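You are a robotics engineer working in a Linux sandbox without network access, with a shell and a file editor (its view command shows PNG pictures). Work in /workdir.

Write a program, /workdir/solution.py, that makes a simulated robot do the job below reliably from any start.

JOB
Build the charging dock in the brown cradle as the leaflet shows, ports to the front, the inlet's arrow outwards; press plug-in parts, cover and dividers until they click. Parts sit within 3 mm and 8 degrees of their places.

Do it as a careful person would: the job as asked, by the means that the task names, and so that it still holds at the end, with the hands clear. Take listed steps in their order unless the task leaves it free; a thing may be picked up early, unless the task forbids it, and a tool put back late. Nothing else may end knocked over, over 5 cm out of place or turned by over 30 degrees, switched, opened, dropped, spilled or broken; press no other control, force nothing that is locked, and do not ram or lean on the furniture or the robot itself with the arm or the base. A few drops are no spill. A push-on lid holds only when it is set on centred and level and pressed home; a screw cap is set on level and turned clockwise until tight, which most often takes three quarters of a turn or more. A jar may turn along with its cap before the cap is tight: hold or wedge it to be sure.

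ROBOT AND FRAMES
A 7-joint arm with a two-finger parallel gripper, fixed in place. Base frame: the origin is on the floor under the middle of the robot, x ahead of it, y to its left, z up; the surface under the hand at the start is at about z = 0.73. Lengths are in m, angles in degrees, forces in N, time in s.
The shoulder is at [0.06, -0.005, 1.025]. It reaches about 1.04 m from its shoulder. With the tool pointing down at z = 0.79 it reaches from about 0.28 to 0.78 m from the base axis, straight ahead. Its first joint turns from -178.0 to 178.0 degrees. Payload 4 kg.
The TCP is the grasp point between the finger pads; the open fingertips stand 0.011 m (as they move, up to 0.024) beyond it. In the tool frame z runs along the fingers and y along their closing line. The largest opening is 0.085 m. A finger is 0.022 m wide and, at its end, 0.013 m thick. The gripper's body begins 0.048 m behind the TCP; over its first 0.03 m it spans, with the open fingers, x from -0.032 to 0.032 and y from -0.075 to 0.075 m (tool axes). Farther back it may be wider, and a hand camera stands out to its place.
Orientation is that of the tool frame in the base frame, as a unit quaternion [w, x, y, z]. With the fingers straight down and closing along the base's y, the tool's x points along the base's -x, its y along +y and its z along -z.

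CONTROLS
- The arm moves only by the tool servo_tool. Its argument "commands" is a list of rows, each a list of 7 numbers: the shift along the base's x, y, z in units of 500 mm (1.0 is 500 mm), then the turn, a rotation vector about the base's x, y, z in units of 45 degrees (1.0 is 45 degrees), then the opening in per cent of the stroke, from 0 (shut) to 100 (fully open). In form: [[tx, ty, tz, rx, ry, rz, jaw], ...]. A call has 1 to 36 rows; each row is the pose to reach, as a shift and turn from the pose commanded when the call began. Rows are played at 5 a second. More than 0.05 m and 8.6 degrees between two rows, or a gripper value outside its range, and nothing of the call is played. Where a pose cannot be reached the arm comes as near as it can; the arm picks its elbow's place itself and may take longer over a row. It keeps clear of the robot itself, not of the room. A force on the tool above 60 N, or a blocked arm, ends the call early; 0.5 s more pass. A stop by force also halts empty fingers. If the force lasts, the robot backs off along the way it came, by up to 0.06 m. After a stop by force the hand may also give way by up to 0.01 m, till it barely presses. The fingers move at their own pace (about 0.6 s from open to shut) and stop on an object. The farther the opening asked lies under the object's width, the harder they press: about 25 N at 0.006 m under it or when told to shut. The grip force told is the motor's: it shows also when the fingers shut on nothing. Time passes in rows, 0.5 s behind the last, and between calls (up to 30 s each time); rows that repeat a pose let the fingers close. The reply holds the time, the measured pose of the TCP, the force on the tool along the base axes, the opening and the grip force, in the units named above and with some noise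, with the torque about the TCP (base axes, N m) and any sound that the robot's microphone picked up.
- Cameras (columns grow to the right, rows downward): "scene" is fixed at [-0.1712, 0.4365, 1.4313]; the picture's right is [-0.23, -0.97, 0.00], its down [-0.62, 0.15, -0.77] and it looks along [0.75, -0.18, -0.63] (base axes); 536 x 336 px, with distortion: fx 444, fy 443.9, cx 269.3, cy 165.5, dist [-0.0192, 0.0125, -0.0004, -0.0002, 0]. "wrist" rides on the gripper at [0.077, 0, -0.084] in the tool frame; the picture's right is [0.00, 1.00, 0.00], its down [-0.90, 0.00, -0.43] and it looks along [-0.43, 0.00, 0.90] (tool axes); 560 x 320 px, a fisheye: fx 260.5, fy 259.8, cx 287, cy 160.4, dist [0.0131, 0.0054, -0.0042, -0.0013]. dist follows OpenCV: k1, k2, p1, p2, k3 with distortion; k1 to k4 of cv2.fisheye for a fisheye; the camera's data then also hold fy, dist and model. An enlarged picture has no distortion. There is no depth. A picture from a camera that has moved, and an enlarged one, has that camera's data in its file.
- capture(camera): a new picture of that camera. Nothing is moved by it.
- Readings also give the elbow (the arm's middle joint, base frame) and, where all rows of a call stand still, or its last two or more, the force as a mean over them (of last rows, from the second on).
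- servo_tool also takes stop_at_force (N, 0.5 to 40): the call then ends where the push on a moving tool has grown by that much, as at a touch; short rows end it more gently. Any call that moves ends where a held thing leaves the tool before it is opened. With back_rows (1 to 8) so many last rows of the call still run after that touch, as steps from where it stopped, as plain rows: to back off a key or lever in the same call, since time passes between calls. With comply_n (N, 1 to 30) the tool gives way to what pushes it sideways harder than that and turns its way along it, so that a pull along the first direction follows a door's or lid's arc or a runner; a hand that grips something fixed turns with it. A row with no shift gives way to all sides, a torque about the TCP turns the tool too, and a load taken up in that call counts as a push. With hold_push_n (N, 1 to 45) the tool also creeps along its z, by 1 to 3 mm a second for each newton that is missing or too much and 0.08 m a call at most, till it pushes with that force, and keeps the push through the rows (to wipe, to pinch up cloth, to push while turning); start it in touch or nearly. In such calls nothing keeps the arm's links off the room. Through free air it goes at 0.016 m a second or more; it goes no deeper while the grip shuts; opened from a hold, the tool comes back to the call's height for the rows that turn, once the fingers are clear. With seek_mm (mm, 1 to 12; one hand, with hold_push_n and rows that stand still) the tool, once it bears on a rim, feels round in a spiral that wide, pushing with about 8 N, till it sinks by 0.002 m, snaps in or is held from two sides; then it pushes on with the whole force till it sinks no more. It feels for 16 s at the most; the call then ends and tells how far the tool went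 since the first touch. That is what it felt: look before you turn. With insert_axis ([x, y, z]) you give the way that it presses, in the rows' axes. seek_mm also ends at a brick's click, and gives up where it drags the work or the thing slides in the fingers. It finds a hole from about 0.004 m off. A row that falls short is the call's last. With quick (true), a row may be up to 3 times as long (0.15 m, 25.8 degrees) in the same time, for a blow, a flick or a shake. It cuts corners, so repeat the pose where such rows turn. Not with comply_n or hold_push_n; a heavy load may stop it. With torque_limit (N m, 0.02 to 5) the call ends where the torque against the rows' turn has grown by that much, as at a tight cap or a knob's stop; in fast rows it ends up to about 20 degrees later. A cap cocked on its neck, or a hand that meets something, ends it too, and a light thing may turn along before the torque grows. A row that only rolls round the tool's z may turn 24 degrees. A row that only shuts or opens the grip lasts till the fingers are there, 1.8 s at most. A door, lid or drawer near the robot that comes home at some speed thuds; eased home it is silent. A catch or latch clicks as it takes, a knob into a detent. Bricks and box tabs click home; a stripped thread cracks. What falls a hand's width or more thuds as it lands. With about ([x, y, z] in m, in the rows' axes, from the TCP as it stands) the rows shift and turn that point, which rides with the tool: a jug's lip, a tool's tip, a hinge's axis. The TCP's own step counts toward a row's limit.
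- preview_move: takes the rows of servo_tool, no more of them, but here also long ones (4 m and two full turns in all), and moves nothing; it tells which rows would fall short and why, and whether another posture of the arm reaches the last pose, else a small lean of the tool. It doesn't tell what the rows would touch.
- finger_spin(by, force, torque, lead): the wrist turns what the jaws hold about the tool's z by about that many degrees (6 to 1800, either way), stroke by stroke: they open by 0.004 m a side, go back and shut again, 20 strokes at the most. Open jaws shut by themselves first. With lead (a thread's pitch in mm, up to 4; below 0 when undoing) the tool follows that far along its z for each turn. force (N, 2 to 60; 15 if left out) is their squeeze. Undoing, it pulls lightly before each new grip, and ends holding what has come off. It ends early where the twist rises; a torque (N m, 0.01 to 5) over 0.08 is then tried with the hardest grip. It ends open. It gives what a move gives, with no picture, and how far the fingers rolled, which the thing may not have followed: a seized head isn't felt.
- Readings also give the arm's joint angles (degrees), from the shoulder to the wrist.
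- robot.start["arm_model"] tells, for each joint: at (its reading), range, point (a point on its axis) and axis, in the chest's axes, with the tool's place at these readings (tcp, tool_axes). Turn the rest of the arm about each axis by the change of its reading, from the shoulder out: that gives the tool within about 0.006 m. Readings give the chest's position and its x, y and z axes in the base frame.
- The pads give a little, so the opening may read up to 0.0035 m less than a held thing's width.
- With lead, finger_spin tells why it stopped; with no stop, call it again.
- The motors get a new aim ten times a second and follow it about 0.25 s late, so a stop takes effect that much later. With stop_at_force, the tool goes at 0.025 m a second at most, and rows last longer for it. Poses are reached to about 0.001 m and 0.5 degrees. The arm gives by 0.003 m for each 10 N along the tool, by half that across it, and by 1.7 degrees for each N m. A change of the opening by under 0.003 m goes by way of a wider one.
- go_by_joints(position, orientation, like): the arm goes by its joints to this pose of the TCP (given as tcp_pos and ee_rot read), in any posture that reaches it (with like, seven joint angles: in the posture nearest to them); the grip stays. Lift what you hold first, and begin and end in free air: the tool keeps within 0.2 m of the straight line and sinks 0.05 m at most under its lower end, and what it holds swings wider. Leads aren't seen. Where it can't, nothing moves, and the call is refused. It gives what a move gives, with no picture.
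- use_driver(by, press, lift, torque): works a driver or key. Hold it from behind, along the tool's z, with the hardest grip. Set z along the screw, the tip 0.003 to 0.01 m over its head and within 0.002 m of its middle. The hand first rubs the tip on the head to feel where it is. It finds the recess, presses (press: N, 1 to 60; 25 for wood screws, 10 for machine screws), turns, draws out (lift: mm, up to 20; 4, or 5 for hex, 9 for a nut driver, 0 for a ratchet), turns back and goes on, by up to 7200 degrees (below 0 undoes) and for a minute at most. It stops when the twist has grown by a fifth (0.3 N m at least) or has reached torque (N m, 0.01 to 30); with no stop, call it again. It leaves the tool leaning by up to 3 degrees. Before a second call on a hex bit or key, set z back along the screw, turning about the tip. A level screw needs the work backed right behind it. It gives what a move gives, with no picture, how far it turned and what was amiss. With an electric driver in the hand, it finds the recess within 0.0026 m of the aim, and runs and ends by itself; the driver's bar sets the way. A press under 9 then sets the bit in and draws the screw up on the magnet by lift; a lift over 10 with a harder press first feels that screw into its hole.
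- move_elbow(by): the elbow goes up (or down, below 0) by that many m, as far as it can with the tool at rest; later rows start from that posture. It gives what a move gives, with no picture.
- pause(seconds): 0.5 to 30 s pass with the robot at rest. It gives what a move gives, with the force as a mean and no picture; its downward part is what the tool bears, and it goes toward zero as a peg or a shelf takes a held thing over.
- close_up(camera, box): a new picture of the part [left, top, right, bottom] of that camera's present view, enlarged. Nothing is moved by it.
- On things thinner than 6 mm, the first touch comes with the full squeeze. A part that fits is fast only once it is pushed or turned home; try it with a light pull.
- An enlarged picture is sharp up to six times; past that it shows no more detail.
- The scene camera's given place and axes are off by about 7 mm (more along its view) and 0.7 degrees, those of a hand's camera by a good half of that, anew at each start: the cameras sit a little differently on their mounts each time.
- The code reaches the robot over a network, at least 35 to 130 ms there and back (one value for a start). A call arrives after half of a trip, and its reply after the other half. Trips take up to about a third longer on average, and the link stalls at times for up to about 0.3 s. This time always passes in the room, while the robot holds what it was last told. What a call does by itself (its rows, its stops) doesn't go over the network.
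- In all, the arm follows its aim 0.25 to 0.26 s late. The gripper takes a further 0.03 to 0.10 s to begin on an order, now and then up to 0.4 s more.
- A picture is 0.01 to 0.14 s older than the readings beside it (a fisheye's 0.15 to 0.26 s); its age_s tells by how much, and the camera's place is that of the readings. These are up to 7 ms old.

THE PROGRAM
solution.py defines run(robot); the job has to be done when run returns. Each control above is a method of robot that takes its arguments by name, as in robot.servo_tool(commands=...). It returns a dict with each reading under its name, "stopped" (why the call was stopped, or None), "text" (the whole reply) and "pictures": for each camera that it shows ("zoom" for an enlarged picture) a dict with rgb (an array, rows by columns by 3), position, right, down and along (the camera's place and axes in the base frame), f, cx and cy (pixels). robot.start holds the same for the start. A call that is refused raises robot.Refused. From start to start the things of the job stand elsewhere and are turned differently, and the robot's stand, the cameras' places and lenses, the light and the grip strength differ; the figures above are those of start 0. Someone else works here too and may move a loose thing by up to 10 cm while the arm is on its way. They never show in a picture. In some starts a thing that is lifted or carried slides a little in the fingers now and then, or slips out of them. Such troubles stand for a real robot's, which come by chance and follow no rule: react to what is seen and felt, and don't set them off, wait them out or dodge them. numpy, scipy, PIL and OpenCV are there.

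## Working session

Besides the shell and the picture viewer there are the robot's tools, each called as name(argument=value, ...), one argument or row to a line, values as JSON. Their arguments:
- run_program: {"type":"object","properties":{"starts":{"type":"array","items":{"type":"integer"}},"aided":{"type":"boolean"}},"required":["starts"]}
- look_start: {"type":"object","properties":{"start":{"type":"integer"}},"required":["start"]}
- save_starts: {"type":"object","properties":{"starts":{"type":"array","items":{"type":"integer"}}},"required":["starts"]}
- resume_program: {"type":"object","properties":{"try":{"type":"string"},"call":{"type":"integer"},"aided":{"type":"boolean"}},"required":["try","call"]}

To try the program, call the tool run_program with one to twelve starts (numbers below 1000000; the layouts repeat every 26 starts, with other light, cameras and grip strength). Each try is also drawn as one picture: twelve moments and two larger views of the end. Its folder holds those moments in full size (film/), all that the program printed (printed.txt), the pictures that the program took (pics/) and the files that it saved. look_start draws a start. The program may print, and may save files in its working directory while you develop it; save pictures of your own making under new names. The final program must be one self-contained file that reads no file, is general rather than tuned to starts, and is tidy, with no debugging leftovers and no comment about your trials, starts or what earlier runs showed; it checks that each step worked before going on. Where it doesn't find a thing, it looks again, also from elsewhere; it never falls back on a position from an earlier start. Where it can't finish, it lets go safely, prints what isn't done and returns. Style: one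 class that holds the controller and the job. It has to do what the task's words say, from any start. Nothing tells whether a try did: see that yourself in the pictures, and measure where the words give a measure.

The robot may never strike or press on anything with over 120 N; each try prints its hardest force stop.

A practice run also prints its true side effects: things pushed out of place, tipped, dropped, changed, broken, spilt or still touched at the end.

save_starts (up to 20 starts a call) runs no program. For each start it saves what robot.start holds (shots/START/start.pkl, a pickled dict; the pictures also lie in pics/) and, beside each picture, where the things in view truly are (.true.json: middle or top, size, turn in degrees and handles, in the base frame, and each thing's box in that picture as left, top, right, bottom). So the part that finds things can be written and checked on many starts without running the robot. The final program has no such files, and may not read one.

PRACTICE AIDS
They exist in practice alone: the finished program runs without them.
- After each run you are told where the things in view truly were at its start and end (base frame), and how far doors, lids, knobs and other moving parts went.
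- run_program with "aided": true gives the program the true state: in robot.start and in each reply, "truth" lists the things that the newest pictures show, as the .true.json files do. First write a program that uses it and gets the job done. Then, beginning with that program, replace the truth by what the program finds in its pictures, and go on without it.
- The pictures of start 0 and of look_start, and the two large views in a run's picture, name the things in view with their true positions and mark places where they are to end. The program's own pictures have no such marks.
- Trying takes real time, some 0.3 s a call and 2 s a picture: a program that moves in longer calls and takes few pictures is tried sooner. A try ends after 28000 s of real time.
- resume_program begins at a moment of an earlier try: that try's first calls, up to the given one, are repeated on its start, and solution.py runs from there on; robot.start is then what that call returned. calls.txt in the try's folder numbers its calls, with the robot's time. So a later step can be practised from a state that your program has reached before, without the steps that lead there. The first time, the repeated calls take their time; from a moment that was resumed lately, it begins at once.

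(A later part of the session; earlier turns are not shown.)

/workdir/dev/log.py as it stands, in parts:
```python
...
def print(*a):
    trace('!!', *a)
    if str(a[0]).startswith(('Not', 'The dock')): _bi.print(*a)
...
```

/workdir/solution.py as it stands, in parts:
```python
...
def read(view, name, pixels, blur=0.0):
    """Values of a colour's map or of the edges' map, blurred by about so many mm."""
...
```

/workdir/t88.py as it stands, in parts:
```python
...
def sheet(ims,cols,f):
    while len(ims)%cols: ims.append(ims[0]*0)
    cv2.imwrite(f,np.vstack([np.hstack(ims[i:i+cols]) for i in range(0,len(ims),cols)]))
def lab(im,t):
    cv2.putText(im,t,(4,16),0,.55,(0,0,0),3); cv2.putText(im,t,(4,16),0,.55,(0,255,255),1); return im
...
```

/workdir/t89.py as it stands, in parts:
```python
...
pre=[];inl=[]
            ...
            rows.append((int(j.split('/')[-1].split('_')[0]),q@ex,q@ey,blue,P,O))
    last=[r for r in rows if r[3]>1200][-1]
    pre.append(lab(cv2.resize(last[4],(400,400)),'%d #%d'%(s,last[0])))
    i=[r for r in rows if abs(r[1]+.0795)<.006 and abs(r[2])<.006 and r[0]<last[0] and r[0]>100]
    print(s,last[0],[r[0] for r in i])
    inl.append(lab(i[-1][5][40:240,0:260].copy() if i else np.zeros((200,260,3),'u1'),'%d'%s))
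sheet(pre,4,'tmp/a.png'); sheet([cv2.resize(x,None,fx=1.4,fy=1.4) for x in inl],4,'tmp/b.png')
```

View /workdir/tmp/a.png

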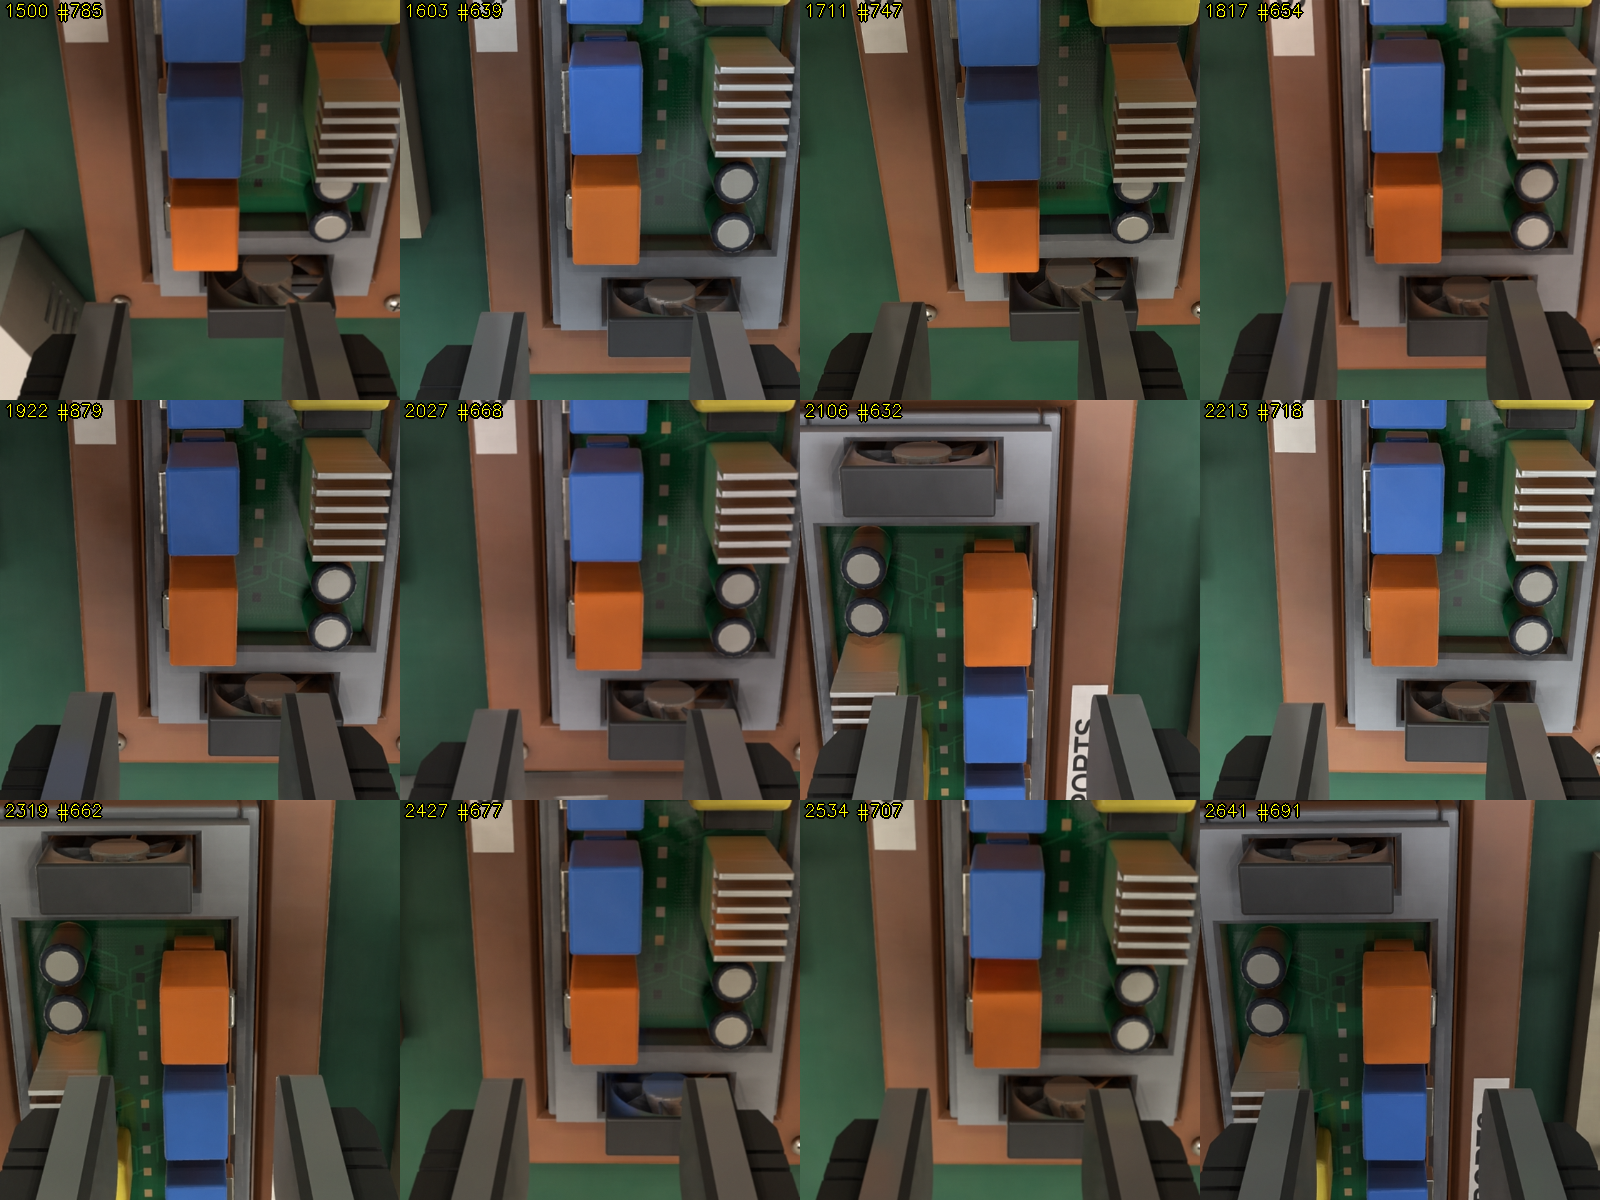

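View /workdir/tmp/b.png

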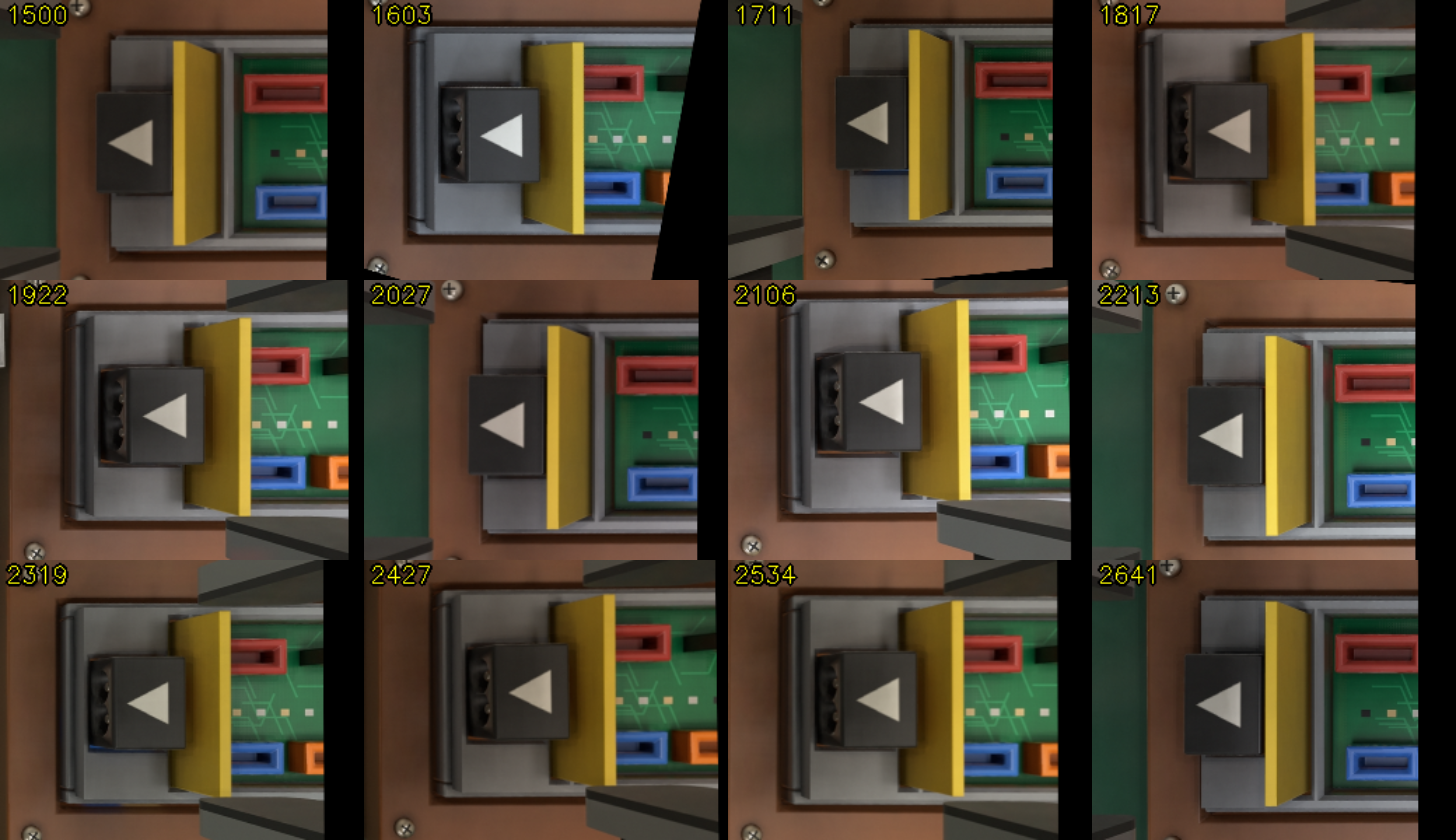

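```bash
cd /workdir; cat > t90.py <<'E'
s=open('t89.py').read()
s=s[:s.index("    last=[r for r in rows")]+'''    last=[r for r in rows if r[3]>1200][-1]
    i=[r for r in rows if abs(r[1]+.021)<.014 and abs(r[2]+.0155)<.008 and r[0]<last[0] and r[0]>300]
    print(s,[r[0] for r in i])
    pre.append(lab(cv2.resize(i[-1][4],(400,400)),'%d #%d'%(s,i[-1][0])))
    im=cv2.imread(f'runs/039_start{s}/film.png'); inl.append(lab(cv2.resize(im[610:990,640:1280],None,fx=.75,fy=.75,interpolation=cv2.INTER_AREA),str(s)))
sheet(pre,4,'tmp/a.png'); sheet(inl,3,'tmp/b.png')
'''
exec(s)
E
python3 t90.py; grep -il thud runs/039_*/*.txt; grep -n "#" solution.py | cut -c1-140 | head -30; grep -c "^class " solution.py; grep -n "^class \|^import\|^from" solution.py; head -12 solution.py
```

```text
1500 [476, 554]
1603 [441]
1711 [516, 526]
1817 [452]
1922 [528, 668, 742]
2027 [458, 502, 560]
2106 [445]
2213 [505, 557]
2319 [472, 555]
2427 [465, 508, 560]
2534 [544, 599]
2641 [483, 528]
13:# ---------------------------------------------------------------- geometry
80:# A set of boxes is an array of rows: middle (3), half sizes (3), axes (3 x 3, row by row).
146:# ---------------------------------------------------------------- arm and hand
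275:# ---------------------------------------------------------------- shapes
276:# A shape is made of pieces, each with boxes, edges and spots.
277:# An edge is (start, end, normal of one face, normal of the other face, radius of its rounding).
278:# A spot is (point, normal, colour, weight); with a weight below 0 it must not have that colour.
344:# ---------------------------------------------------------------- the things on the bench
345:# Each has its origin in the middle of its foot, x to the right and y to the back as it sits in the dock.
455:# What gives each kind away: a colour, at about this height and over about this size.
478:# The workplace, seen from the cradle: the table, the room's wall and the chargers under test.
495:# ---------------------------------------------------------------- fitting shapes to pictures
670:# ---------------------------------------------------------------- finding things in pictures
672:# Ranges of hue (degrees), of saturation plus a quarter of the brightness (per cent), and of brightness (to 255).
1063:# ---------------------------------------------------------------- grips
1069:# The boxes by which the large parts are held, with the middle of their weight.
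1207:# ---------------------------------------------------------------- the controller and the job
1245:    # ------------------------------------------------------------ moving
1415:    # ------------------------------------------------------------ looking
1488:    # ------------------------------------------------------------ knowing where things are
1636:    # ------------------------------------------------------------ planning
1768:    # ------------------------------------------------------------ handling
2031:    # ------------------------------------------------------------ the job
3
1:import functools
2:import itertools
3:from types import SimpleNamespace as Record
5:import cv2
6:import numpy as np
7:from scipy import ndimage
8:from scipy.spatial.transform import Rotation
1214:class Trouble(Exception):
1218:class OutOfSight(Trouble):
1222:class DockBuilder:
import functools
import itertools
from types import SimpleNamespace as Record

import cv2
import numpy as np
from scipy import ndimage
from scipy.spatial.transform import Rotation

cv2.setNumThreads(1)
```

View /workdir/tmp/a.png

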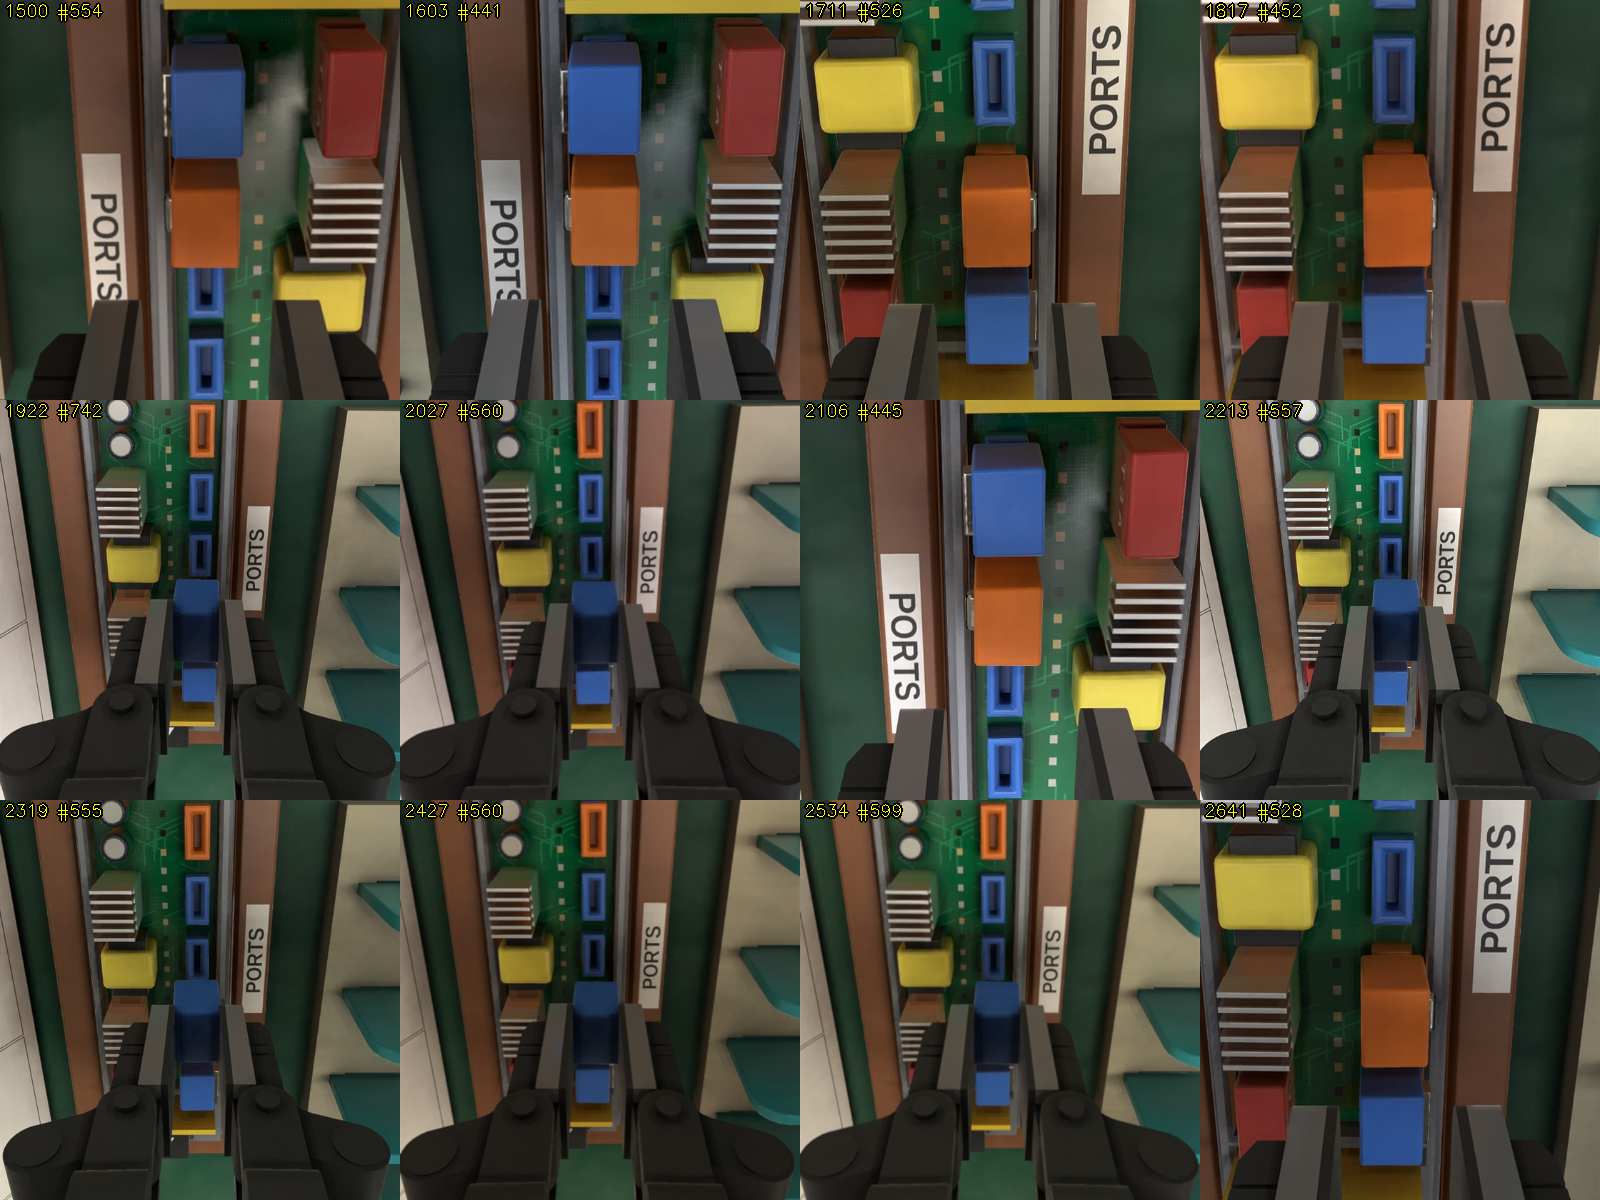

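View /workdir/tmp/b.png

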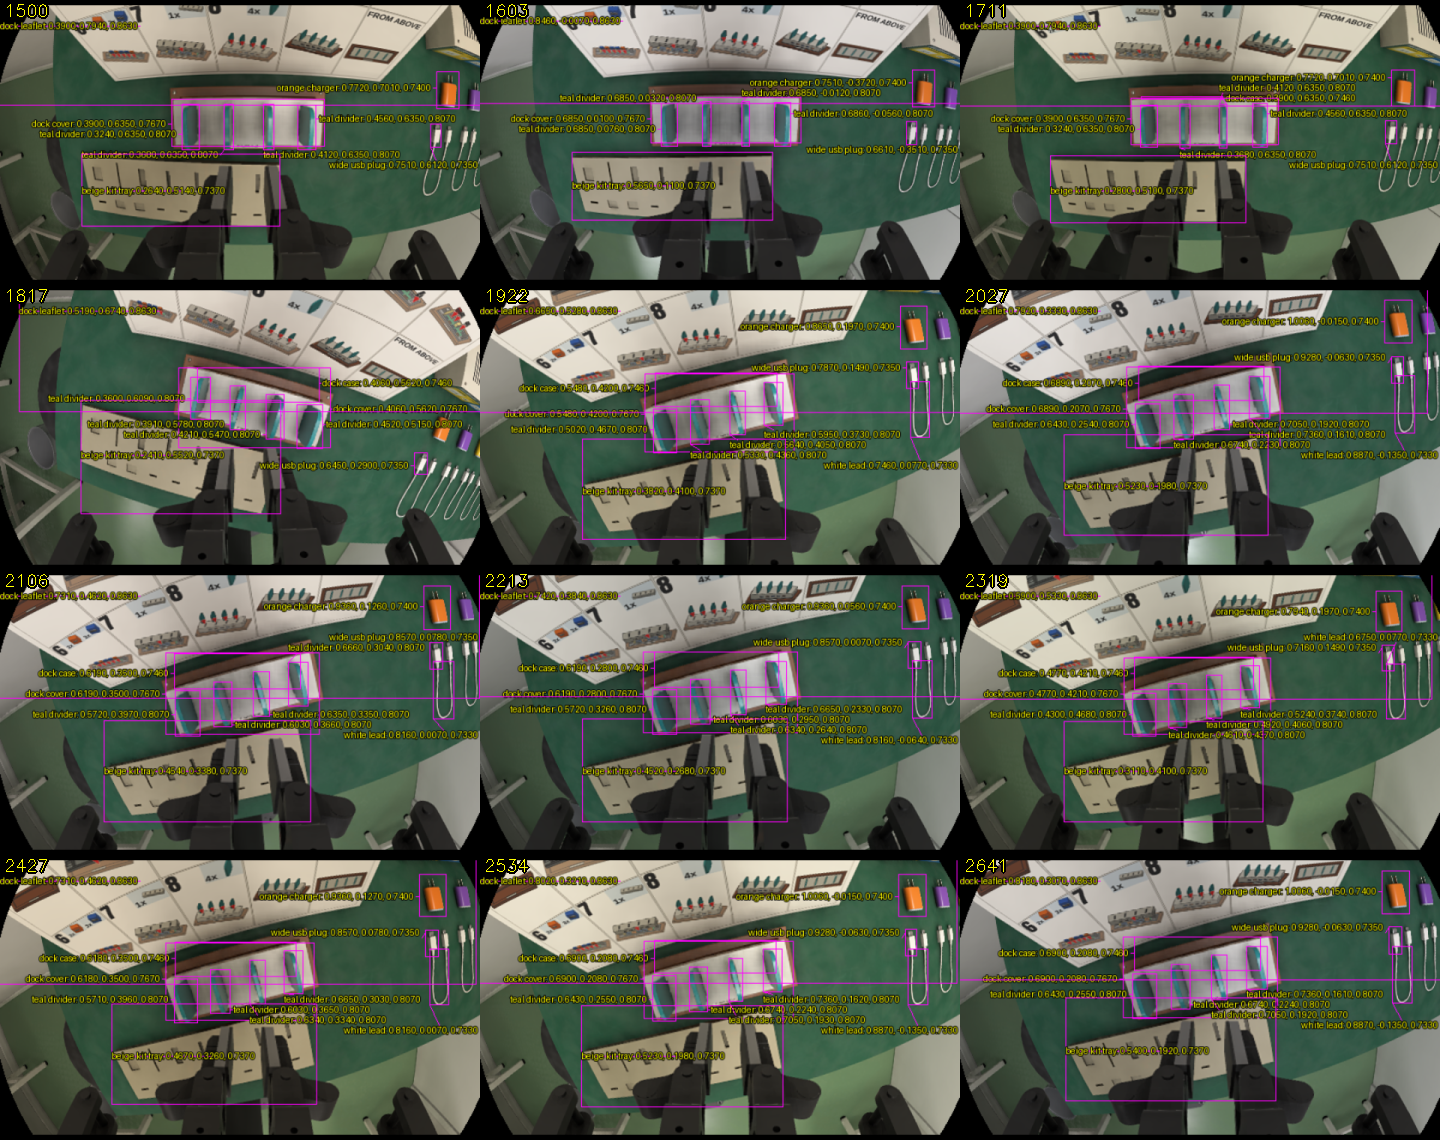

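```bash
cd /workdir; cat > t91.py <<'E'
exec(open('t88.py').read().split('ends=[]')[0])
sheet([lab(cv2.resize(cv2.imread(f'runs/039_start{s}/pics/{n:03d}_zoom.png'),(380,380)),str(s)) for s,n in ((1922,668),(2027,502),(2213,505),(2319,472),(2427,508),(2534,544))],3,'tmp/a.png')
E
python3 t91.py; cmp solution.py runs/039_start2641/solution.py && echo "solution.py is the tested file"
```

```text
solution.py is the tested file
```

View /workdir/tmp/a.png

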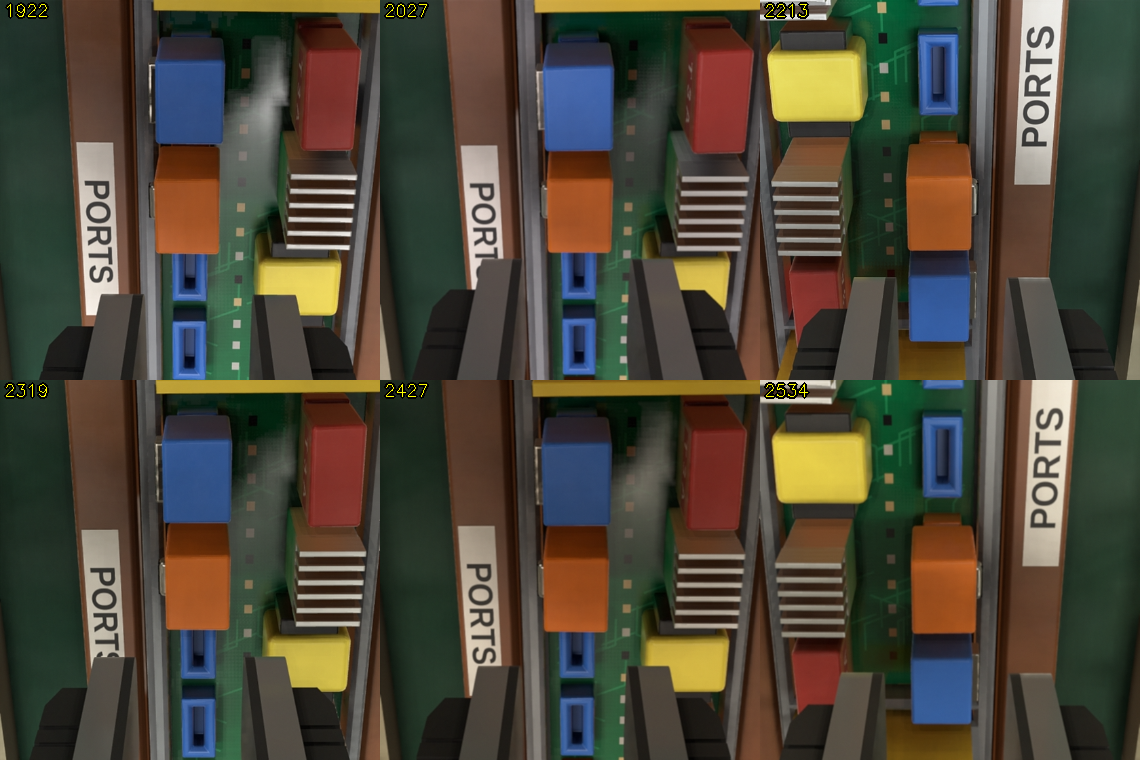

